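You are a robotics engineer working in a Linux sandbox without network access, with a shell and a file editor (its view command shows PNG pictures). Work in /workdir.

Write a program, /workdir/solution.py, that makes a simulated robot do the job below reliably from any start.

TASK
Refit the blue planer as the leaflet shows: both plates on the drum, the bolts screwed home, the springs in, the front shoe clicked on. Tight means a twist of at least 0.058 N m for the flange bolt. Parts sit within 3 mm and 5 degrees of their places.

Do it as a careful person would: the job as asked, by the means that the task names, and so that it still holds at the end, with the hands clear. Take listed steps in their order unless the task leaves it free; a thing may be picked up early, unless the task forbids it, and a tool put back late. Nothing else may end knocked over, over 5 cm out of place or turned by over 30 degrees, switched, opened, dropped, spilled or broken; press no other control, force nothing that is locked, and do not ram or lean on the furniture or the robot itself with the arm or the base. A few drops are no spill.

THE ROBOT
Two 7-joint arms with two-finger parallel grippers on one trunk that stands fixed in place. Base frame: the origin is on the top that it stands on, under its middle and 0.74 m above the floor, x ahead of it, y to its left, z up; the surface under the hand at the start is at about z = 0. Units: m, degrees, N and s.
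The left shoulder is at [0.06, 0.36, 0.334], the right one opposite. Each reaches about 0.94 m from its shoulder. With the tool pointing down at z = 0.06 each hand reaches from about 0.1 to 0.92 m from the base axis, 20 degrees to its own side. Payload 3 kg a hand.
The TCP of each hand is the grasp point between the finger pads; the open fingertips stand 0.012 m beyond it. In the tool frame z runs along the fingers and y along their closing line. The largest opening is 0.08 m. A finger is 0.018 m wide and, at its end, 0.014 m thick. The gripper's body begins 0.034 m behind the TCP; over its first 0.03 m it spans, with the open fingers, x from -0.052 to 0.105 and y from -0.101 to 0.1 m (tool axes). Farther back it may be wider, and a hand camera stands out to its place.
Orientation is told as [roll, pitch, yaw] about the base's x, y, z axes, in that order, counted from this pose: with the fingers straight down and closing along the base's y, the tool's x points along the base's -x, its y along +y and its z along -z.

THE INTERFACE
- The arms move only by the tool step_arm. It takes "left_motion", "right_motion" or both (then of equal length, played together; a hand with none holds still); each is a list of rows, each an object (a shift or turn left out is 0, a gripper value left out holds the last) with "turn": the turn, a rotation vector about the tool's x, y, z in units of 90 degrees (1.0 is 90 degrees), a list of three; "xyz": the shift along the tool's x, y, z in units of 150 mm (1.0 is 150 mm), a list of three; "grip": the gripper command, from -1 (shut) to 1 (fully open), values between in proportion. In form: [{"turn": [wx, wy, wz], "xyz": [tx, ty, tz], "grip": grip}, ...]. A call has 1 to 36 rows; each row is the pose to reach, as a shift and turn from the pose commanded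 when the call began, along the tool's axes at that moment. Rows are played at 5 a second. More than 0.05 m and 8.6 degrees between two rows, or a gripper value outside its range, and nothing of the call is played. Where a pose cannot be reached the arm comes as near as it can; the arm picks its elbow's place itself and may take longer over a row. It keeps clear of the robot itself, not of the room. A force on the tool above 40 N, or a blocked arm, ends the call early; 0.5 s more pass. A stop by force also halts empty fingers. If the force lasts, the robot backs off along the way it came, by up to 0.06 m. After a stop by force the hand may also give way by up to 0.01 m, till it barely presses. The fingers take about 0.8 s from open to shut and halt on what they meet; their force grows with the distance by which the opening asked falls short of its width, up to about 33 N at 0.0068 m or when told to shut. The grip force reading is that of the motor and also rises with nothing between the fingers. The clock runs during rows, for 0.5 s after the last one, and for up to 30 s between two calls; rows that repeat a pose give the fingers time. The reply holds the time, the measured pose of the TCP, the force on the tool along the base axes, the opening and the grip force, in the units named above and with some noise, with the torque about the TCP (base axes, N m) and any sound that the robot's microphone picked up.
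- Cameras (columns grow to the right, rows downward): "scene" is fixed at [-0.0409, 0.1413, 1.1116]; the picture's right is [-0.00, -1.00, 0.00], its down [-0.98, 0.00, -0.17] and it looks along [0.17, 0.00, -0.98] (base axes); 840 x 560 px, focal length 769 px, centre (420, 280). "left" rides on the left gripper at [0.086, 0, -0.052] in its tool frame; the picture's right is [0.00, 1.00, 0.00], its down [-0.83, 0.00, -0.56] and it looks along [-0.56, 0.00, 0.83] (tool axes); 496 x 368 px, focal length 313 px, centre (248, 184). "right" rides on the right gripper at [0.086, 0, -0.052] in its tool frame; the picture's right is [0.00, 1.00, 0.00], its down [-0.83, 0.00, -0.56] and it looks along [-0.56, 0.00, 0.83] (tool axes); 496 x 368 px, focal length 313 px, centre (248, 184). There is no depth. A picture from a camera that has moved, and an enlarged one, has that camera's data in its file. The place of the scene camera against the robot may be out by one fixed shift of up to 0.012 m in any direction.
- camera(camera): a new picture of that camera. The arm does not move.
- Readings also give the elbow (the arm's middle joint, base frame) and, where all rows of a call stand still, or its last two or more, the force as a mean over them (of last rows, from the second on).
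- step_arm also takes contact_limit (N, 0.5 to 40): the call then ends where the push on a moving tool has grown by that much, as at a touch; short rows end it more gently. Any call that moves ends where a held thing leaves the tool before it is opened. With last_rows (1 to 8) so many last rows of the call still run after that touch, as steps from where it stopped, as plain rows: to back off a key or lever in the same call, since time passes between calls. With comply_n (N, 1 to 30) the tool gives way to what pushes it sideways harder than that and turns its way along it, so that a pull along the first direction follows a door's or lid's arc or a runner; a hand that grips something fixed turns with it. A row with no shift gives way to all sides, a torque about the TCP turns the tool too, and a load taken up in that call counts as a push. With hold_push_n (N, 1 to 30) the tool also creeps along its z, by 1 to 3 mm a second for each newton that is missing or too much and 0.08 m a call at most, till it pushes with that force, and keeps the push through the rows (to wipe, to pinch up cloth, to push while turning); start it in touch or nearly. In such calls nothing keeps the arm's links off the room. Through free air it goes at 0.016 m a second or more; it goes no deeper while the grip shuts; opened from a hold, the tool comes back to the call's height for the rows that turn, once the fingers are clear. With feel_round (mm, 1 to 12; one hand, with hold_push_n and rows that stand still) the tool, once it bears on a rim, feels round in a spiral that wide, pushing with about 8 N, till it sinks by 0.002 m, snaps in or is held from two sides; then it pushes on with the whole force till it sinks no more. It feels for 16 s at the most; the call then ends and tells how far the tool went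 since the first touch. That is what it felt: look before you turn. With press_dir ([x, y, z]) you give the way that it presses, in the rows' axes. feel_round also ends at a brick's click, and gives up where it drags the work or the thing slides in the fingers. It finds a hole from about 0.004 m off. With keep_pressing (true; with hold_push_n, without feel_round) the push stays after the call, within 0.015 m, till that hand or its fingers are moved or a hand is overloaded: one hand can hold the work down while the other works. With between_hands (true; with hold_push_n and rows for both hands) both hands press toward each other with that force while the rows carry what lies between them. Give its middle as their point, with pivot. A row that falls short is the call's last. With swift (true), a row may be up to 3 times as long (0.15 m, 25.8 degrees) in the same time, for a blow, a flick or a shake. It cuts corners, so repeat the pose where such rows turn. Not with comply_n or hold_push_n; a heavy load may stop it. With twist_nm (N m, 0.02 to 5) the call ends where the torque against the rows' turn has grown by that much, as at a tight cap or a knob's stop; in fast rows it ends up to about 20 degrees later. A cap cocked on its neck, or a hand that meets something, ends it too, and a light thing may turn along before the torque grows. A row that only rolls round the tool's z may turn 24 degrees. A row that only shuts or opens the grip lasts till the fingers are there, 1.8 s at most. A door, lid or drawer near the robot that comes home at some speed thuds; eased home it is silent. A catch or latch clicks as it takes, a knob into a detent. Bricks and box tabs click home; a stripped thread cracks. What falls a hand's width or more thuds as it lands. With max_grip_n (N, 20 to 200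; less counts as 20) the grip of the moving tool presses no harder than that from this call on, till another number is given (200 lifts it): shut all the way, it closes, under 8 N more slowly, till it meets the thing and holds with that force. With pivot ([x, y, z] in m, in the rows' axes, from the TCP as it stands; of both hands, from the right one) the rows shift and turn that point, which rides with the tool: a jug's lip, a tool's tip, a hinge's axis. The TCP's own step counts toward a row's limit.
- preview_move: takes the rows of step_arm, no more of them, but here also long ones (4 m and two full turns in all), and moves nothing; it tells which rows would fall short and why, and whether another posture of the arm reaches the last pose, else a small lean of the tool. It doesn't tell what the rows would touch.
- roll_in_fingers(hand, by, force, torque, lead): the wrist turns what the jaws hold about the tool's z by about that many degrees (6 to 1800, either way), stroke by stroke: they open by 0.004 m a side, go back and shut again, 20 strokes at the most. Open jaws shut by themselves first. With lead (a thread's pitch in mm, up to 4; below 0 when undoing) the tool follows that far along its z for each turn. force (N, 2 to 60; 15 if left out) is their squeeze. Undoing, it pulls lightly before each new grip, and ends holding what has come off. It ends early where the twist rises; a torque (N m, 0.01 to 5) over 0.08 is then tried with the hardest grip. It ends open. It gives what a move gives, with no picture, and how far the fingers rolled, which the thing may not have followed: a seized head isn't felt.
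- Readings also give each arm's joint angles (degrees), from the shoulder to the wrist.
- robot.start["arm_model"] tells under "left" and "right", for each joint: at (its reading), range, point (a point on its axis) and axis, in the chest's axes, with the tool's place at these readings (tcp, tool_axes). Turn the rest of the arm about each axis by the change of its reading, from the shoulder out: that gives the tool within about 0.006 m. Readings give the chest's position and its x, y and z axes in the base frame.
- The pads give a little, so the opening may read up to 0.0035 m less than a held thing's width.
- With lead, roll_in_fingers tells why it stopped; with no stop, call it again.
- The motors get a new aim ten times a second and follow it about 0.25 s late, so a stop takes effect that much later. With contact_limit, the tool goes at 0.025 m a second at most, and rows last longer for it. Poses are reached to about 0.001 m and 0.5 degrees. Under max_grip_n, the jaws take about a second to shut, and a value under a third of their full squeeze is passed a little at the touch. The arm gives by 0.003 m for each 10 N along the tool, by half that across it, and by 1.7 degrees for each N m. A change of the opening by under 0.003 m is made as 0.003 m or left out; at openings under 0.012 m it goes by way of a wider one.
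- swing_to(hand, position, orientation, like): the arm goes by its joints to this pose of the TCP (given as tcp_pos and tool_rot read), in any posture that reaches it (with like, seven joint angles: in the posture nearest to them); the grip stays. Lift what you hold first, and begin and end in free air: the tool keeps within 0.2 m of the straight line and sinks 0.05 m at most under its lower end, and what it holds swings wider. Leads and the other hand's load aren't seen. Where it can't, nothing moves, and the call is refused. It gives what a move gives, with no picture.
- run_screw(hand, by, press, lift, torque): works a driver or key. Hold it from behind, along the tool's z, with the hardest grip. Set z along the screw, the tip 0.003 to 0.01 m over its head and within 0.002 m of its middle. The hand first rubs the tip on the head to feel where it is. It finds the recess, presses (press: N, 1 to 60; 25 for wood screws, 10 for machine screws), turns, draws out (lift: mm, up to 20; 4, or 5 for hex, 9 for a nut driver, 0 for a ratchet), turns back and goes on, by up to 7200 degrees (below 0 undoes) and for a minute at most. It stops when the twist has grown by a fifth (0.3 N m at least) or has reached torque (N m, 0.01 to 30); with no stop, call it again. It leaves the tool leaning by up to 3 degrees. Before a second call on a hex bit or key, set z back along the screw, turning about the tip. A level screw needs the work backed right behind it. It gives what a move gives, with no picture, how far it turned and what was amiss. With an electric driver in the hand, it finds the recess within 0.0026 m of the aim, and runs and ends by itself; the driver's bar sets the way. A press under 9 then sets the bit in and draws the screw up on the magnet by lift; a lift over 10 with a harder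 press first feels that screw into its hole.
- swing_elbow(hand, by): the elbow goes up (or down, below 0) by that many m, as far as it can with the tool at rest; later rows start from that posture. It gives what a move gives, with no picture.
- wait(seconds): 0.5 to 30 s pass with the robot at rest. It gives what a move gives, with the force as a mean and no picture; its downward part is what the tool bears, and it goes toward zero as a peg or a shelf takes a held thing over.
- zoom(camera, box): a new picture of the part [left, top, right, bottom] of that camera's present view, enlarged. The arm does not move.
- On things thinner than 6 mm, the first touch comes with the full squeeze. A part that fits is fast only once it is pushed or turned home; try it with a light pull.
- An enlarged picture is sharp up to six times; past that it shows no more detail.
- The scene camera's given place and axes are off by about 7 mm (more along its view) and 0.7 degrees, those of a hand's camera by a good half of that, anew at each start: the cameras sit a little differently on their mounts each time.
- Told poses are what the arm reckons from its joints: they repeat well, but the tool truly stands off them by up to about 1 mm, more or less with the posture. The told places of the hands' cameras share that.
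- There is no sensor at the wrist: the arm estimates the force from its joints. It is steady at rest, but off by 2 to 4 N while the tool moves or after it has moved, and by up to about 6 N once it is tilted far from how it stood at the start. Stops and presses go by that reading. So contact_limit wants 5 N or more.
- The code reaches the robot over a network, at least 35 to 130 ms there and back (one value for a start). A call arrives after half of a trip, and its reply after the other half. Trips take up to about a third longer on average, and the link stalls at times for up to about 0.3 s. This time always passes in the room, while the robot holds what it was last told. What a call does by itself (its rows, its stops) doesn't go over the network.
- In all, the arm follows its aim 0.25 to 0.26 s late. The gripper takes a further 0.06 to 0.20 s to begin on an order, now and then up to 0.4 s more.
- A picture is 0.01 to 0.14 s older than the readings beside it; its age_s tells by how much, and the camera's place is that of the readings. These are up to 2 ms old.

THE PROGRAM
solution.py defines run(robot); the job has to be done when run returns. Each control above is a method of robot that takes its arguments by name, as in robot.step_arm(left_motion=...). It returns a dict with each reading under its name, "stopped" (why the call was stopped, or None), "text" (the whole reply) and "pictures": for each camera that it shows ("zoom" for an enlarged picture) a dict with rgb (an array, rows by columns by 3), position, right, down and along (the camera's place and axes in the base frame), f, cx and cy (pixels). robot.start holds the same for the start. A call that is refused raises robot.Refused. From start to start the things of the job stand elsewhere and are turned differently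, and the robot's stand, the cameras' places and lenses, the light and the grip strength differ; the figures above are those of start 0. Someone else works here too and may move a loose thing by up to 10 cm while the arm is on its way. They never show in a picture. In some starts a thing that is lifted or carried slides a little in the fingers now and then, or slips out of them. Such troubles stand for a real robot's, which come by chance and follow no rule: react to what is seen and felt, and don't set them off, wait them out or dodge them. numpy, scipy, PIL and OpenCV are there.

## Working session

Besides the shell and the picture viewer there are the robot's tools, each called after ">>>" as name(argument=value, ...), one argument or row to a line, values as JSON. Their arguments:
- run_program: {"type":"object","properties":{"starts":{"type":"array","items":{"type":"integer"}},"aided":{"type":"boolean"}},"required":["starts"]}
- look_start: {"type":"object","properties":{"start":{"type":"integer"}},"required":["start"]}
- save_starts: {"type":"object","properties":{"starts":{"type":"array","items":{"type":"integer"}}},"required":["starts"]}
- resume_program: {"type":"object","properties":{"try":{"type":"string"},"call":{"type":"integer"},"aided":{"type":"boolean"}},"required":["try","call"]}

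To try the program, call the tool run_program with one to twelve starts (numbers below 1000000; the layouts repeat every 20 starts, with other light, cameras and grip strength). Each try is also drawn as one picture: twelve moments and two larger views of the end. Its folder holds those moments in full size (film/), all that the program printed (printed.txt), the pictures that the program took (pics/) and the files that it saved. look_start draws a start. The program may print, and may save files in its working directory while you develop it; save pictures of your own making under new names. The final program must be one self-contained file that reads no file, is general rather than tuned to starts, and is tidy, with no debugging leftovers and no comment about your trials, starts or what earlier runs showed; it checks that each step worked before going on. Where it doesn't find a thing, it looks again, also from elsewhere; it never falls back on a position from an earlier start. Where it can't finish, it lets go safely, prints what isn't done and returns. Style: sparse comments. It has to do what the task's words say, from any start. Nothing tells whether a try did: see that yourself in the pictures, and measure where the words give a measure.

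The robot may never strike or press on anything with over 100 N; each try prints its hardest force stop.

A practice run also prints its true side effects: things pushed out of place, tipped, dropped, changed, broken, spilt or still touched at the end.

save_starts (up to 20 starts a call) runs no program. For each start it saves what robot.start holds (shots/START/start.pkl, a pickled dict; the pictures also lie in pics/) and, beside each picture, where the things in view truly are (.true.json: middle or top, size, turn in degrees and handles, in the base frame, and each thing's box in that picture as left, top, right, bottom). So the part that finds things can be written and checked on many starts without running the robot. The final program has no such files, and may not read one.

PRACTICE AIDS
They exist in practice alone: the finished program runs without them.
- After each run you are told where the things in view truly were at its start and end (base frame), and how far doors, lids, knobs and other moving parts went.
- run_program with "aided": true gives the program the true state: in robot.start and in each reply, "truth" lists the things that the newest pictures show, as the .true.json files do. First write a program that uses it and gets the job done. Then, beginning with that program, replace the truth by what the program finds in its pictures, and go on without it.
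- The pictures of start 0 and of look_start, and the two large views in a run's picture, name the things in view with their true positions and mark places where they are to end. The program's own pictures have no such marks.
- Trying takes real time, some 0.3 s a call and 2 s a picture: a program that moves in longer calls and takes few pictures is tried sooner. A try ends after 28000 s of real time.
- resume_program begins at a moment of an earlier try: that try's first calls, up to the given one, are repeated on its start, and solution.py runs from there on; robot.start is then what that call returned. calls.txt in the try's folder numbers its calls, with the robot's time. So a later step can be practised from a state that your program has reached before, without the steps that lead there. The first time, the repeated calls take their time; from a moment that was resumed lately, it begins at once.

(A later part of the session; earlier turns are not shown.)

>>> run_program(
  starts=[37,38,39,42,44,54,40,48],
)

```text
start 37: the program ran to its end; ended at 2077 s after 851 calls; force stops 0; side effects: none; picture: runs/058_start37/film.png
truly, at the start (base frame, m): setting plate middle [0.144, 0.2, 0.021], turned -90.0 degrees; drum clamp plate middle [0.144, 0.148, 0.022], turned -90.0 degrees; shoe spring middle [0.125, -0.096, 0.014], turned -92.0 degrees; shoe spring middle [0.163, -0.071, 0.014], turned -90.0 degrees; flange bolt middle [0.131, 0.105, 0.022], turned -90.0 degrees; flange bolt middle [0.161, 0.105, 0.022], turned -90.0 degrees; flange bolt middle [0.146, 0.081, 0.022], turned -90.0 degrees; front shoe middle [0.142, -0.193, 0.017], turned 68.0 degrees; planer leaflet middle [0.517, 0.324, 0.133], turned -90.0 degrees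; door key middle [0.233, 0.666, 0.044], turned -90.0 degrees; door knob middle [0.233, 0.715, 0.045], turned -90.0 degrees
truly, at the end (base frame, m): drum clamp plate middle [0.277, -0.04, 0.156], turned -90.0 degrees; shoe spring middle [0.299, -0.096, 0.147], turned -176.0 degrees; shoe spring middle [0.255, -0.096, 0.147], turned -124.0 degrees; flange bolt middle [0.277, -0.04, 0.155], turned -77.0 degrees; flange bolt middle [0.25, -0.04, 0.155], turned -72.0 degrees; flange bolt middle [0.304, -0.04, 0.155], turned -86.0 degrees; front shoe middle [0.17, -0.194, 0.015], turned 69.0 degrees; pivot nut middle [0.277, -0.42, 0.049], turned -90.0 degrees; split bar middle [0.142, -0.53, 0.02], turned -90.0 degrees; new bar middle [0.277, -0.54, 0.042], turned -90.0 degrees
Setback: the spring is no longer where it was.
Setback: the fingers met something on their way to the front shoe.
Setback: the left arm fell short.
Setback: the left arm fell short.
Setback: the left arm fell short.
Setback: the left arm fell short.
Setback: the left arm fell short.
Setback: the left arm fell short.
Setback: the left arm fell short.
Setback: the left arm fell short.
Setback: the left arm fell short.
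Setback: the left arm fell short.
Setback: the left arm fell short.
Setback: the left arm fell short.
Setback: the left arm fell short.
Setback: the left arm fell short.
Not done: front shoe.

start 38: the program ran to its end; ended at 1706 s after 635 calls; force stops 0; side effects: none; picture: runs/058_start38/film.png
truly, at the start (base frame, m): setting plate middle [0.244, 0.3, 0.021], turned -90.0 degrees; drum clamp plate middle [0.244, 0.248, 0.022], turned -90.0 degrees; shoe spring middle [0.225, 0.029, 0.014], turned -90.0 degrees; shoe spring middle [0.244, -0.002, 0.014], turned -79.0 degrees; flange bolt middle [0.231, 0.205, 0.022], turned -90.0 degrees; flange bolt middle [0.261, 0.205, 0.022], turned -90.0 degrees; flange bolt middle [0.246, 0.181, 0.022], turned -90.0 degrees; front shoe middle [0.232, -0.082, 0.018], turned 96.0 degrees; planer leaflet middle [0.552, 0.445, 0.133], turned -76.0 degrees; door key middle [0.333, 0.766, 0.044], turned -90.0 degrees
truly, at the end (base frame, m): setting plate middle [0.377, 0.06, 0.153], turned -90.0 degrees; drum clamp plate middle [0.377, 0.06, 0.156], turned -91.0 degrees; shoe spring middle [0.355, 0.004, 0.147], turned -69.0 degrees; shoe spring middle [0.398, 0.004, 0.147], turned -19.0 degrees; flange bolt middle [0.404, 0.06, 0.155], turned -74.0 degrees; flange bolt middle [0.35, 0.06, 0.155], turned -72.0 degrees; flange bolt middle [0.377, 0.06, 0.155], turned -76.0 degrees; front shoe middle [0.377, 0.004, 0.149], turned 90.0 degrees; pivot nut middle [0.377, -0.32, 0.049], turned -90.0 degrees

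start 39: the program ran to its end; ended at 1944 s after 752 calls; force stops 0; side effects: none; picture: runs/058_start39/film.png
truly, at the start (base frame, m): setting plate middle [0.244, 0.1, 0.021], turned -90.0 degrees; drum clamp plate middle [0.244, 0.048, 0.022], turned -90.0 degrees; shoe spring middle [0.211, -0.149, 0.014], turned 12.0 degrees; shoe spring middle [0.263, -0.171, 0.014], turned -90.0 degrees; flange bolt middle [0.231, 0.005, 0.022], turned -90.0 degrees; flange bolt middle [0.261, 0.005, 0.022], turned -90.0 degrees; flange bolt middle [0.246, -0.019, 0.022], turned -90.0 degrees; front shoe middle [0.244, -0.229, 0.025], turned -90.0 degrees; planer leaflet middle [0.58, 0.248, 0.133], turned -84.0 degrees; pivot nut middle [0.377, -0.52, 0.049], turned -90.0 degrees; latch leaflet middle [0.621, -0.63, 0.133], turned -90.0 degrees
truly, at the end (base frame, m): setting plate middle [0.377, -0.14, 0.153], turned -90.0 degrees; drum clamp plate middle [0.377, -0.14, 0.156], turned -90.0 degrees; shoe spring middle [0.355, -0.197, 0.147], turned 23.0 degrees; shoe spring middle [0.399, -0.197, 0.147], turned -70.0 degrees; flange bolt middle [0.35, -0.14, 0.155], turned -79.0 degrees; flange bolt middle [0.377, -0.14, 0.155], turned -77.0 degrees; flange bolt middle [0.404, -0.14, 0.155], turned -82.0 degrees; front shoe middle [0.377, -0.196, 0.149], turned 90.0 degrees; pivot nut middle [0.377, -0.52, 0.049], turned -90.0 degrees
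The spring is not on its seat.
The spring is not on its seat.
Setback: the left arm was stopped: stopped in row 4 (left hand): the held thing left the tool; the commanded pose is now the measured one.
Setback: the left arm was stopped: stopped in row 2 (left hand): the held thing left the tool; the commanded pose is now the measured one.
Setback: the front shoe was not gripped.

start 42: the program ran to its end; ended at 1556 s after 596 calls; force stops 0; side effects: none; picture: runs/058_start42/film.png
truly, at the start (base frame, m): setting plate middle [0.194, 0.25, 0.021], turned -90.0 degrees; drum clamp plate middle [0.194, 0.198, 0.022], turned -90.0 degrees; shoe spring middle [0.175, -0.021, 0.014], turned -90.0 degrees; shoe spring middle [0.213, -0.021, 0.014], turned -90.0 degrees; flange bolt middle [0.181, 0.155, 0.022], turned -90.0 degrees; flange bolt middle [0.211, 0.155, 0.022], turned -90.0 degrees; flange bolt middle [0.201, 0.115, 0.019], turned 66.0 degrees; front shoe middle [0.194, -0.079, 0.025], turned -90.0 degrees; planer leaflet middle [0.541, 0.347, 0.133], turned -93.0 degrees
truly, at the end (base frame, m): setting plate middle [0.327, 0.01, 0.153], turned -90.0 degrees; drum clamp plate middle [0.327, 0.01, 0.156], turned -90.0 degrees; shoe spring middle [0.305, -0.046, 0.147], turned -19.0 degrees; shoe spring middle [0.349, -0.046, 0.147], turned -64.0 degrees; flange bolt middle [0.3, 0.01, 0.155], turned -74.0 degrees; flange bolt middle [0.354, 0.01, 0.155], turned -77.0 degrees; flange bolt middle [0.327, 0.01, 0.155], turned 101.0 degrees; front shoe middle [0.327, -0.046, 0.149], turned -90.0 degrees; pivot nut middle [0.327, -0.37, 0.049], turned -90.0 degrees
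Setback: the bolt was not gripped.

start 44: the program ran to its end; ended at 1465 s after 567 calls; force stops 0; side effects: none; picture: runs/058_start44/film.png
truly, at the start (base frame, m): setting plate middle [0.194, 0.25, 0.021], turned -90.0 degrees; drum clamp plate middle [0.194, 0.198, 0.022], turned -90.0 degrees; shoe spring middle [0.175, -0.021, 0.014], turned -90.0 degrees; shoe spring middle [0.213, -0.021, 0.014], turned -90.0 degrees; flange bolt middle [0.181, 0.155, 0.022], turned -90.0 degrees; flange bolt middle [0.211, 0.155, 0.022], turned -90.0 degrees; flange bolt middle [0.216, 0.12, 0.022], turned 29.0 degrees; front shoe middle [0.194, -0.079, 0.025], turned -90.0 degrees; planer leaflet middle [0.545, 0.333, 0.133], turned -80.0 degrees
truly, at the end (base frame, m): setting plate middle [0.327, 0.01, 0.153], turned -89.0 degrees; drum clamp plate middle [0.327, 0.01, 0.156], turned -90.0 degrees; shoe spring middle [0.305, -0.046, 0.147], turned -45.0 degrees; shoe spring middle [0.348, -0.046, 0.147], turned -66.0 degrees; flange bolt middle [0.354, 0.01, 0.155], turned -74.0 degrees; flange bolt middle [0.3, 0.01, 0.155], turned -72.0 degrees; flange bolt middle [0.327, 0.01, 0.155], turned 44.0 degrees; front shoe middle [0.327, -0.046, 0.149], turned -90.0 degrees; pivot nut middle [0.327, -0.37, 0.049], turned -90.0 degrees

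start 54: the program ran to its end; ended at 1555 s after 573 calls; force stops 0; side effects: none; picture: runs/058_start54/film.png
truly, at the start (base frame, m): setting plate middle [0.144, 0.15, 0.021], turned -90.0 degrees; drum clamp plate middle [0.144, 0.098, 0.022], turned -90.0 degrees; shoe spring middle [0.125, -0.121, 0.014], turned -90.0 degrees; shoe spring middle [0.163, -0.121, 0.014], turned -90.0 degrees; flange bolt middle [0.131, 0.055, 0.022], turned -90.0 degrees; flange bolt middle [0.161, 0.055, 0.022], turned -90.0 degrees; flange bolt middle [0.146, 0.031, 0.022], turned -90.0 degrees; front shoe middle [0.144, -0.179, 0.025], turned -90.0 degrees; planer leaflet middle [0.508, 0.275, 0.133], turned -87.0 degrees
truly, at the end (base frame, m): setting plate middle [0.277, -0.09, 0.153], turned -90.0 degrees; drum clamp plate middle [0.277, -0.09, 0.156], turned -90.0 degrees; shoe spring middle [0.255, -0.146, 0.147], turned 137.0 degrees; shoe spring middle [0.299, -0.146, 0.147], turned -64.0 degrees; flange bolt middle [0.25, -0.09, 0.155], turned -69.0 degrees; flange bolt middle [0.304, -0.09, 0.155], turned 117.0 degrees; flange bolt middle [0.277, -0.09, 0.155], turned -64.0 degrees; front shoe middle [0.277, -0.146, 0.149], turned -90.0 degrees; pivot nut middle [0.277, -0.47, 0.049], turned -90.0 degrees

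start 40: the program ran to its end; ended at 2151 s after 761 calls; force stops 0; side effects: none; picture: runs/058_start40/film.png
truly, at the start (base frame, m): setting plate middle [0.144, 0.2, 0.021], turned -90.0 degrees; drum clamp plate middle [0.144, 0.148, 0.022], turned -90.0 degrees; shoe spring middle [0.147, -0.101, 0.014], turned -87.0 degrees; shoe spring middle [0.163, -0.071, 0.014], turned -90.0 degrees; flange bolt middle [0.091, 0.134, 0.007], turned -62.0 degrees; flange bolt middle [0.161, 0.105, 0.022], turned -90.0 degrees; flange bolt middle [0.146, 0.081, 0.022], turned -90.0 degrees; front shoe middle [0.14, -0.2, 0.014], turned -84.0 degrees; planer leaflet middle [0.477, 0.329, 0.133], turned -83.0 degrees
truly, at the end (base frame, m): setting plate middle [0.277, -0.04, 0.153], turned -90.0 degrees; drum clamp plate middle [0.277, -0.04, 0.156], turned -90.0 degrees; shoe spring middle [0.116, -0.102, 0.012], turned -90.0 degrees; shoe spring middle [0.256, -0.096, 0.147], turned -110.0 degrees; flange bolt middle [0.277, -0.04, 0.155], turned 43.0 degrees; flange bolt middle [0.304, -0.04, 0.155], turned -72.0 degrees; flange bolt middle [0.25, -0.04, 0.155], turned -72.0 degrees; front shoe middle [0.14, -0.2, 0.014], turned -84.0 degrees
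Setback: there is no way to grip the spring.
Setback: there is no way to grip the spring.
Setback: the spring cannot be set down.
Setback: there is no way to grip the spring.
Not done: spring, front shoe.

start 48: the program ran to its end; ended at 1565 s after 610 calls; force stops 0; side effects: none; picture: runs/058_start48/film.png
truly, at the start (base frame, m): setting plate middle [0.244, 0.25, 0.021], turned -90.0 degrees; drum clamp plate middle [0.244, 0.198, 0.022], turned -90.0 degrees; shoe spring middle [0.225, -0.021, 0.014], turned -90.0 degrees; shoe spring middle [0.262, -0.02, 0.014], turned -86.0 degrees; flange bolt middle [0.231, 0.155, 0.022], turned -90.0 degrees; flange bolt middle [0.261, 0.155, 0.022], turned -90.0 degrees; flange bolt middle [0.246, 0.131, 0.022], turned -90.0 degrees; front shoe middle [0.252, -0.143, 0.014], turned 99.0 degrees; planer leaflet middle [0.594, 0.38, 0.133], turned -91.0 degrees
truly, at the end (base frame, m): setting plate middle [0.377, 0.01, 0.153], turned -90.0 degrees; drum clamp plate middle [0.377, 0.01, 0.156], turned -90.0 degrees; shoe spring middle [0.354, -0.046, 0.147], turned -90.0 degrees; shoe spring middle [0.398, -0.046, 0.147], turned -79.0 degrees; flange bolt middle [0.404, 0.01, 0.155], turned -75.0 degrees; flange bolt middle [0.35, 0.01, 0.155], turned -71.0 degrees; flange bolt middle [0.377, 0.01, 0.155], turned -76.0 degrees; front shoe middle [0.377, -0.046, 0.149], turned 90.0 degrees; pivot nut middle [0.377, -0.37, 0.049], turned -90.0 degrees
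```

```bash
cd /workdir && cat src/04_kinematics.py src/05_hand.py src/07_room.py
```

```text
# ---------------------------------------------------------------- arm model

# Balls are rows of x, y, z and radius. These enclose the hand, in the tool's frame.
WRIST = np.array([(0, 0, -z, 49) for z in (245, 210, 175, 140)], float)
HAND = np.array([(0, y, -68, 36) for y in range(-72, 73, 36)]
                + [(90, 0, -56, 21), (90, 0, -74, 21), (-32, 0, -62, 28), (0, 0, 0, 25)], float)


def placed(T, balls):
    return np.column_stack([carry(T, balls[:, :3]), balls[:, 3]])


class Linkage:
    """Kinematics of one arm, and balls that enclose its links; base is the base frame's pose."""

    def __init__(self, start, side):
        model = start['arm_model'][side]
        chest = pose(start['chest axes'], start['chest position'])
        self.side, self.base = 1 if side == 'left' else -1, np.eye(4)
        self.zero, self.range = np.array(model['at'], float), np.array(model['range'], float)
        p = self.points = carry(chest, np.array(model['point']) * 1000)
        a = self.axes = unit(np.array(model['axis']) @ chest[:3, :3].T)
        self.tool = chest @ pose(model['tool_axes'], model['tcp'])
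        self.screws = np.zeros((7, 4, 4))
        self.screws[:, :3, :3], self.screws[:, :3, 3] = np.cross(np.eye(3), a[:, None]), np.cross(p, a)
        foot, upper, fore = p[1] * [1, 1, 0], unit(p[2] - p[1]), a[4] * -self.side
        rows = [(0, foot + [x, 0, z], r) for x, z, r in ((0, 20, 78), (-70, 40, 92), (0, 100, 66), (0, 170, 60))]
        rows += [(1, foot + 245 * UP - 40 * a[1], 62), (1, p[1] + 68 * a[1], 64), (1, p[1] - 68 * a[1], 64)]
        rows += [(2, p[1] + t * upper + s * a[1], r) for t, s, r in ((80, 40, 62), (160, 0, 60), (230, 0, 60))]
        rows += [(3, p[3] + s * a[3], 62) for s in (50, -50)]
        rows += [(5, p[4] - t * fore - s * a[5], r) for t, s, r in (
            (320, 0, 62), (260, 0, 60), (200, 10, 58), (145, 55, 48), (95, 78, 44), (45, 84, 46), (0, 82, 52),
            (0, 40, 52), (0, 0, 52))]
        rows += [(7, carry(self.tool, [39, 39 * self.side, -122]), 30)]
        self.owners, self.centres, self.radii = map(np.array, zip(*rows))

    def links(self, q):
        """How the base and each link are displaced from where they were at the start."""
        turns = np.radians(q - self.zero)[:, None, None]
        steps = np.eye(4) + np.sin(turns) * self.screws + (1 - np.cos(turns)) * self.screws @ self.screws
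        return np.array(list(accumulate([self.base, *steps], np.matmul)))

    def frames(self, q):
        links = self.links(q)
        points, axes = ((links[:7, :3, :3] @ v[..., None])[..., 0] for v in (self.points, self.axes))
        return points + links[:7, :3, 3], axes, links[7] @ self.tool

    def solve(self, goal, q, rounds=40):
        """Joint angles near q that reach the goal, or None."""
        q = np.array(q, float)
        for _ in range(rounds):
            points, axes, T = self.frames(q)
            error = np.r_[(goal[:3, 3] - T[:3, 3]) / 400, cv2.Rodrigues(goal[:3, :3] @ T[:3, :3].T)[0].ravel()]
            size = np.linalg.norm(error)
            if size < 2e-3:
                return q
            J = np.vstack([np.cross(axes, T[:3, 3] - points).T / 400, axes.T])
            q += np.degrees(J.T @ np.linalg.solve(J @ J.T + 1e-3 * np.eye(6), error * min(1, 0.4 / size)))
            q = q.clip(self.range[:, 0], self.range[:, 1])
        return None

    def postures(self, goal):
        """Postures with the elbow up or swung a little that reach the goal."""
        wrist = carry(inv(self.base) @ goal, [0, 0, -207]) - self.points[1]
        for swing in (0, 25, -25, 55, -55):
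            q = np.array([-self.side * heading(wrist) - swing, 10, swing, 125, 0, 50, 0])
            _, axes, T = self.frames(q)
            roll = untwist(inv(T) @ aligned(goal, 2, T[:3, 2]))[5] * (axes[6] @ T[:3, 2])
            middle = self.range[6].mean()
            q[6] = np.clip((roll - middle + 180) % 360 - 180 + middle, *self.range[6])
            q = self.solve(goal, q)
            if q is not None:
                yield q

    def slack(self, q):
        """The way left to the nearest joint limit; the elbow's bend is the same in every posture and needs less."""
        return (np.minimum(q - self.range[:, 0], self.range[:, 1] - q) + [0, 0, 0, 7, 0, 0, 0]).min()

    def balls(self, q):
        """Balls for the column with the upper arm, the elbow and the forearm, and the tool's pose."""
        links = self.links(q)
        centres = (links[self.owners, :3, :3] @ self.centres[..., None])[..., 0] + links[self.owners, :3, 3]
        return *np.split(np.column_stack([centres, self.radii]), (10, 17)), links[7] @ self.tool

    @lru_cache(4)
    def at_rest(self, *q):
        """All the balls, in the base frame."""
        *balls, tool = self.balls(np.array(q))
        return placed(inv(self.base), np.vstack([*balls, placed(tool, WRIST), placed(tool, HAND)]))


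# ---------------------------------------------------------------- one arm and its camera

class Hand:
    """Poses are in the base frame at first, and in the planer's frame once that is found."""

    def __init__(self, robot, side):
        self.robot, self.side = robot, side
        self.linkage = Linkage(robot.start, side)
        picture = robot.start['pictures'][side]
        self.f, self.frame = picture['f'], np.array(picture['rgb'].shape[1::-1], float)
        self.mount, self.told_mount, self.offsets, self.calibrated = MOUNT, MOUNT, [], False
        self.bias, self.heard_snap = np.zeros(3), False
        self.read(robot.start)
        self.aim = self.tool

    def rebase(self, planer):
        self.linkage.base, self.tool, self.aim = (inv(planer) @ T for T in (self.linkage.base, self.tool, self.aim))

    def read(self, reply):
        side, told = self.side, np.eye(4)
        told[:3, :3] = Rotation.from_euler('xyz', reply[side + '_tool_rot'], degrees=True).as_matrix()
        told[:3, 3] = np.array(reply[side + '_tcp_pos']) * 1000
        self.tool = at(*-self.bias) @ self.linkage.base @ told @ DOWN
        self.q = np.array(reply[side + '_joint angles'], float)
        self.force = self.linkage.base[:3, :3] @ reply[side + '_ft_force']
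        self.opening, self.stopped = reply[side + '_opening'] * 1000, reply['stopped']
        self.heard_snap |= 'snap' in reply['text'].partition('heard:')[2].partition('\n')[0]

    def rows(self, path, opening=None):
        grip = {} if opening is None else {'grip': float(np.clip(opening / 40 - 1, -1, 1))}
        steps = [untwist(inv(self.aim) @ T) for T in path]
        return {self.side + '_motion': [{'xyz': (v[:3] / 150).tolist(), 'turn': (v[3:] / 90).tolist(), **grip}
                                        for v in steps]}

    def play(self, path, opening=None, **options):
        """Run through the poses; True unless the call was stopped."""
        for i in range(0, len(path), 36):
            part = path[i:i + 36]
            self.read(self.robot.step_arm(**self.rows(part, opening), **options))
            self.aim = self.tool if self.stopped or 'hold_push_n' in options else part[-1]
            if self.stopped:
                return False
        return True

    def reaches(self, vias):
        return self.side + ' hand would fall short' not in self.robot.preview_move(**self.rows(vias))

    def has_posture(self, goal):
        reply = self.robot.preview_move(**self.rows([goal]))
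        return self.side + ' hand would fall short' not in reply or 'another posture' in reply['text']

    def move(self, *vias, speed=150, opening=None):
        """Straight through free air, made good once if the arm ends off the goal."""
        goal = vias[-1]
        for _ in range(2):
            if not self.play(polyline(self.aim, vias, speed / 5, 7.5) + [goal], opening):
                raise Trouble(f'the {self.side} arm was stopped: {self.stopped}')
            length, turn = gap(self.tool, goal)
            if length < 1.5 and turn < 0.8:
                return
            self.aim, vias = self.tool, [goal]
        if length > 4 or turn > 2:
            raise Trouble(f'the {self.side} arm fell short')

    def feel(self, goal, limit=6, speed=12):
        """Slowly toward the goal; True on a touch. The force is only estimated, so it must be felt twice."""
        return not any(self.play(polyline(self.aim, [goal], speed / 5, 3) + [goal], contact_limit=limit)
                       for _ in range(2))

    def feel_round(self, reach):
        """Press down lightly and feel round for a hole."""
        self.play([self.aim] * 2, hold_push_n=5, feel_round=reach, press_dir=(-self.aim[2, :3]).tolist())

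    def wipe(self, vias, speed=10):
        """Move across while pressing down lightly."""
        self.play(polyline(self.aim, vias, speed / 5, 3), hold_push_n=6, press_dir=(-self.aim[2, :3]).tolist())

    def grip(self, opening):
        self.play([self.aim] * 2, opening)

    def roll(self, by, torque):
        """One stroke on a screw's head; True if the torque was reached."""
        self.read(self.robot.roll_in_fingers(hand=self.side, by=by, force=15, torque=torque, lead=1))
        self.aim = self.tool
        return 'torque asked' in (self.stopped or '')

    def swing(self, q):
        goal = self.linkage.frames(q)[2]
        told = inv(self.linkage.base) @ goal @ DOWN
        turn = Rotation.from_matrix(told[:3, :3]).as_euler('xyz', degrees=True)
        self.read(self.robot.swing_to(hand=self.side, position=(told[:3, 3] / 1000).tolist(),
                                      orientation=turn.tolist(), like=q.tolist()))
        self.aim = self.tool
        if self.stopped:
            raise Trouble(f'the {self.side} arm was stopped: {self.stopped}')

    def look(self, points=None, margin=0.0):
        """A picture, enlarged to the given points and a margin round them."""
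        if points is None:
            picture = self.robot.camera(camera=self.side)['pictures'][self.side]
        else:
            seen = carry(inv(self.tool @ self.mount), np.atleast_2d(points))
            depth = seen[:, 2:].clip(30)
            uv = self.frame / 2 + self.f * seen[:, :2] / depth
            low, high = (uv - margin * self.f / depth).min(0), (uv + margin * self.f / depth).max(0)
            half = self.frame / 2 * np.clip(((high - low) / self.frame).max(), 1 / 6, 1)
            middle = np.clip((low + high) / 2, half, self.frame - half)
            window = np.r_[middle - half, middle + half].round().astype(int).tolist()
            picture = self.robot.zoom(camera=self.side, box=window)['pictures']['zoom']
        told = self.linkage.base @ pose([picture[k] for k in ('right', 'down', 'along')], picture['position'])
        if not self.calibrated:
            self.offsets.append((inv(self.tool @ MOUNT) @ told)[2, 3])
            self.told_mount = MOUNT @ at(z=np.mean(self.offsets))
        view = View(picture, self, told, self.opening)
        if self.calibrated:
            # A picture's pose is steadier than the tool's reading.
            self.bias += 0.5 * (self.tool - view.tool)[:3, 3]
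            self.aim = self.tool = view.tool
        return view


def facing(target, distance, yaw, pitch=34.25):
    """The tool's pose whose camera looks at the target; the default pitch looks straight down."""
    turn = rz(yaw) @ ry(pitch) @ DOWN @ MOUNT
    turn[:3, 3] = target - distance * turn[:3, 2]
    return turn @ inv(MOUNT)


# ---------------------------------------------------------------- moving about

# Left to the leaflets, the wall and the work at the next place.
KEEP_OUT = np.array([(100, 500, 30, 700, -50), (145, 500, 30, 700, 115), (145, 500, -900, -250, 115),
                     (320, 900, -900, 700, 500), (-190, 145, -900, -322, -85)])
BLOCKS = np.vstack([FIXTURES, KEEP_OUT])
# The mast between the arms and its foot, in the base frame.
MAST = np.array([(-0.16 * z, 0, z, 20) for z in range(110, 900, 30)], float)
MAST_FOOT = np.array([(-130, 73, -27, 27, 106), (-54, 54, -54, 54, 55)], float)
BODY = skin([np.vstack([box((-17, 17), (-98, 98), (-34,)), box((-19, 19), (-101, 101), (-45,)),
                        box((-21, 21), (-100, 100), (-112,))]),
             box((-52, -20), (-17, 17), (-81, -43)), box((71, 107), (-14, 14), (-84, -46)),
             np.vstack([box((80,), (-5, 5), (-80, -68)), box((20,), (-5, 5), (-106, -94))])], 7)
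TIPS = {side: skin(finger_solids(side), 2.5) for side in (-1, 1)}
HIGH, SWING_HEIGHT = 75, 200
PARKING = np.array([(0, -20, 0, 125, 0, 75, 0), (-70, -20, 0, 125, 0, 75, 0), (-155, 0, 0, 125, 0, 55, 0)], float)
WAYS = sorted(product(range(-150, 181, 30), (34.25, 17, 0, 50, -15)),
              key=lambda way: abs(way[1] - 34.25) + 0.15 * abs(way[0]) + 0.3 * abs(way[1]))


def outside(points, blocks):
    """By how much each point lies beside and above each block."""
    x, y, z = points.T[:3, :, None]
    return np.array([np.maximum(blocks[:, 0] - x, x - blocks[:, 1]), np.maximum(blocks[:, 2] - y, y - blocks[:, 3]),
                     z - blocks[:, 4]])


def apart(a, b):
    return (np.linalg.norm(a[:, None, :3] - b[:, :3], axis=2) - a[:, 3:] - b[:, 3]).min()


def over(balls, blocks):
    return (np.linalg.norm(outside(balls, blocks).clip(0), axis=0) - balls[:, 3:]).min()


def has_room(tool, opening, need, things=()):
    """Whether the hand stays this clear; its body counts as 4 mm larger, a height under its fingers threefold."""
    fingers = np.vstack([TIPS[s] + [0, s * opening / 2, 0] for s in (-1, 1)])
    for stride, (points, extra, weight) in product((13, 1), ((BODY, 4, 1), (fingers, 0, 3))):
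        points = carry(tool, points[::stride])
        low, high = points.min(0) - 14, points.max(0) + 14
        near = BLOCKS[(BLOCKS[:, [0, 2]] < high[:2]).all(1) & (BLOCKS[:, [1, 3, 4]] > low).all(1)]
        if (outside(points, near) * [[[1]], [[1]], [[weight]]]).max(0).min(initial=99) < need + extra:
            return False
        for thing in things if stride == 1 else ():
            close = points[np.linalg.norm(points - thing.pose[:3, 3], axis=1) < thing.kind.radius + 14]
            if thing.kind.shape.distance(carry(inv(thing.pose), close)).min(initial=99) < need + extra:
                return False
    return True


def swing(hand, q):
    """Go by the joints to a posture, drawn in where the hand would sweep through something; False if no way is free."""
    first, last = (np.r_[p[0], PARKING[0, 1:]] for p in (hand.q, q))
    for route in [q], [PARKING[0], q], [first, q], [first, PARKING[0], q], [PARKING[0], last, q], [first, last, q]:
        sweep = np.linspace([hand.q, *route[:-1]], route, 10)[1:-1].reshape(-1, 7) if hand.calibrated else ()
        if all(has_room(hand.linkage.frames(p)[2], 80, 0) for p in sweep):
            with suppress(hand.robot.Refused):
                for posture in route:
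                    hand.swing(posture)
                return True
    return False


class Cell:
    """Both arms, of which one works while the other stands turned away."""

    def __init__(self, robot):
        self.robot, self.things = robot, []
        self.hands = {side: Hand(robot, side) for side in ('left', 'right')}
        self.hand, self.parked = self.hands['right'], set()

    def clear(self, tool, column, elbow=WRIST[:0], forearm=WRIST[:0]):
        """Whether the hand and these links stay clear of the robot, and the arm of the fixtures."""
        linkage, other = self.hand.linkage, next(h for h in self.hands.values() if h is not self.hand)
        arm = np.vstack([elbow, forearm, placed(tool, WRIST)])
        moving = np.vstack([arm, placed(tool, HAND)])
        local = placed(inv(linkage.base), moving)
        if (over(arm, BLOCKS) < 5 or apart(local, MAST) < -4 or apart(moving[len(elbow):], column) < 30
                or apart(local, other.linkage.at_rest(*other.q)) < 24):
            return False
        return over(local, MAST_FOOT) > 5 or over(np.vstack([local[:len(arm)], local[-1]]), MAST_FOOT) > 5 and (
            outside(carry(inv(linkage.base) @ tool, BODY), MAST_FOOT).max(0).min() > 6)

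    def fits(self, q, slack=5):
        if q is None or self.hand.linkage.slack(q) < slack:
            return False
        *balls, tool = self.hand.linkage.balls(q)
        return self.clear(tool, *balls)

    def follow(self, q, start, vias):
        """The posture in which a straight move through the vias would end, or None."""
        for T in polyline(start, vias, 60, 20):
            q = self.hand.linkage.solve(T, q)
            if not self.fits(q):
                return None
        return q

    def postures(self, goal, then=()):
        """Postures high over the goal from which the arm gets down to it and on through further poses."""
        column = self.hand.linkage.balls(self.hand.q)[0][:4]
        for q in self.hand.linkage.postures(goal) if all(self.clear(T, column) for T in (goal, *then[-1:])) else ():
            if self.fits(q, 10) and self.follow(q, goal, then) is not None:
                q = self.follow(q, goal, [raised(goal, SWING_HEIGHT)])
                if q is not None:
                    yield q

    def can_reach(self, goal, then=()):
        return next(self.postures(goal, then), None) is not None

    def travel(self, goal, then=(), opening=None, hanging=0.0):
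        """Up, across and down to the goal, in a posture that also serves for the poses to follow."""
        hand = self.hand
        for height in (max(HIGH, SOLE + 15 + hanging), SWING_HEIGHT):
            vias = [raised(hand.aim, height), raised(goal, height), goal]
            free = all(has_room(T, 80, 9) for T in polyline(vias[0], vias[1:2], 40, 15))
            if free and self.follow(hand.q, hand.aim, [*vias, *then]) is not None and hand.reaches([*vias, *then]):
                return hand.move(*vias, opening=opening)
        high = raised(goal, SWING_HEIGHT)
        if all(hand.has_posture(T) for T in (goal, high)):
            hand.move(raised(hand.aim, SWING_HEIGHT))
            for q in self.postures(goal, then):
                if swing(hand, q) and hand.reaches([high, goal, *then]):
                    return hand.move(high, goal, opening=opening)
        raise NoWay(f'the {hand.side} arm finds no way there')

    def use(self, side):
        """Turn the other arm away and bring this one out."""
        for hand in sorted(self.hands.values(), key=lambda h: h.side == side):
            if hand.side != side and hand.side not in self.parked:
                if hand is self.hand:
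                    hand.move(raised(hand.aim, SWING_HEIGHT))
                if not all(swing(hand, q) for q in PARKING):
                    raise NoWay(f'the {hand.side} arm cannot be turned away')
                self.parked.add(hand.side)
            elif hand.side == side and side in self.parked:
                for q in PARKING[1::-1]:
                    hand.swing(q)
                self.parked.remove(side)
        self.hand = self.hands[side]

    def view(self, target, margin, distance=180, unlike=(), ways=WAYS):
        """A picture of the target from the first yaw and pitch that is free and unlike these directions."""
        for extra, (yaw, pitch) in product((0, 100), ways):
            goal = facing(target, distance + extra, yaw, pitch)
            eye = (goal @ MOUNT)[:3, 3]
            if (all(angle(eye - target, direction) > 27 for direction in unlike)
                    and outside(np.linspace(target, eye, 30)[4:], FIXTURES).max(0).min() > 2
                    and has_room(goal, 80, 9, self.things) and self.can_reach(goal)):
                with suppress(NoWay):
                    self.travel(goal)
                    return self.hand.look(target, margin)
        raise NoWay('there is no way to look there')

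    def bring_out(self, side):
        """Make this arm the working one, with its camera set right against the planer."""
        self.use(side)
        hand = self.hand
        if hand.calibrated:
            return
        hand.grip(80)
        hand.rebase(hand.linkage.base)
        known = [h for h in self.hands.values() if h.calibrated]
        hand.rebase(inv(known[0].linkage.base) if known else self.seek_planer())
        for attempt in range(3):
            self.travel(facing(np.array([-60, 60 * attempt, 0]), 380, 0))
            hand.mount = mount_from_fingers(hand.look())
            fingers = [hand.look(carry(hand.tool @ at(y=40 * s), PADS[s].points), 3) for s in (-1, 1)]
            aside = -80 * hand.linkage.side
            views = [self.view(np.array([0, -15, 0]), 62, 180 + 20 * attempt, ways=ways) for ways in (
                [(0, 34), (aside, 34)], [(0, 0), (aside / 2, 0)], [(aside, 10), (-aside, 10)])]
            planer, worth = calibrate(hand, np.eye(4), fingers, views)
            if worth > 0.4:
                hand.rebase(planer)
                hand.calibrated = True
                return
        raise NoWay(f'the {side} camera could not be set right')

    def seek_planer(self):
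        hand = self.hand
        for x, y in ((300, 30), (380, -120), (380, 180), (520, 30)):
            q = next(hand.linkage.postures(facing(np.array([x, y, 0]), 550, 0)), None)
            if q is not None:
                hand.swing(q)
                view = hand.look()
                hand.mount = mount_from_fingers(view)
                planer, worth = find_planer(view)
                if worth > 0.45:
                    return planer
        raise NoWay('the planer was not found')
```

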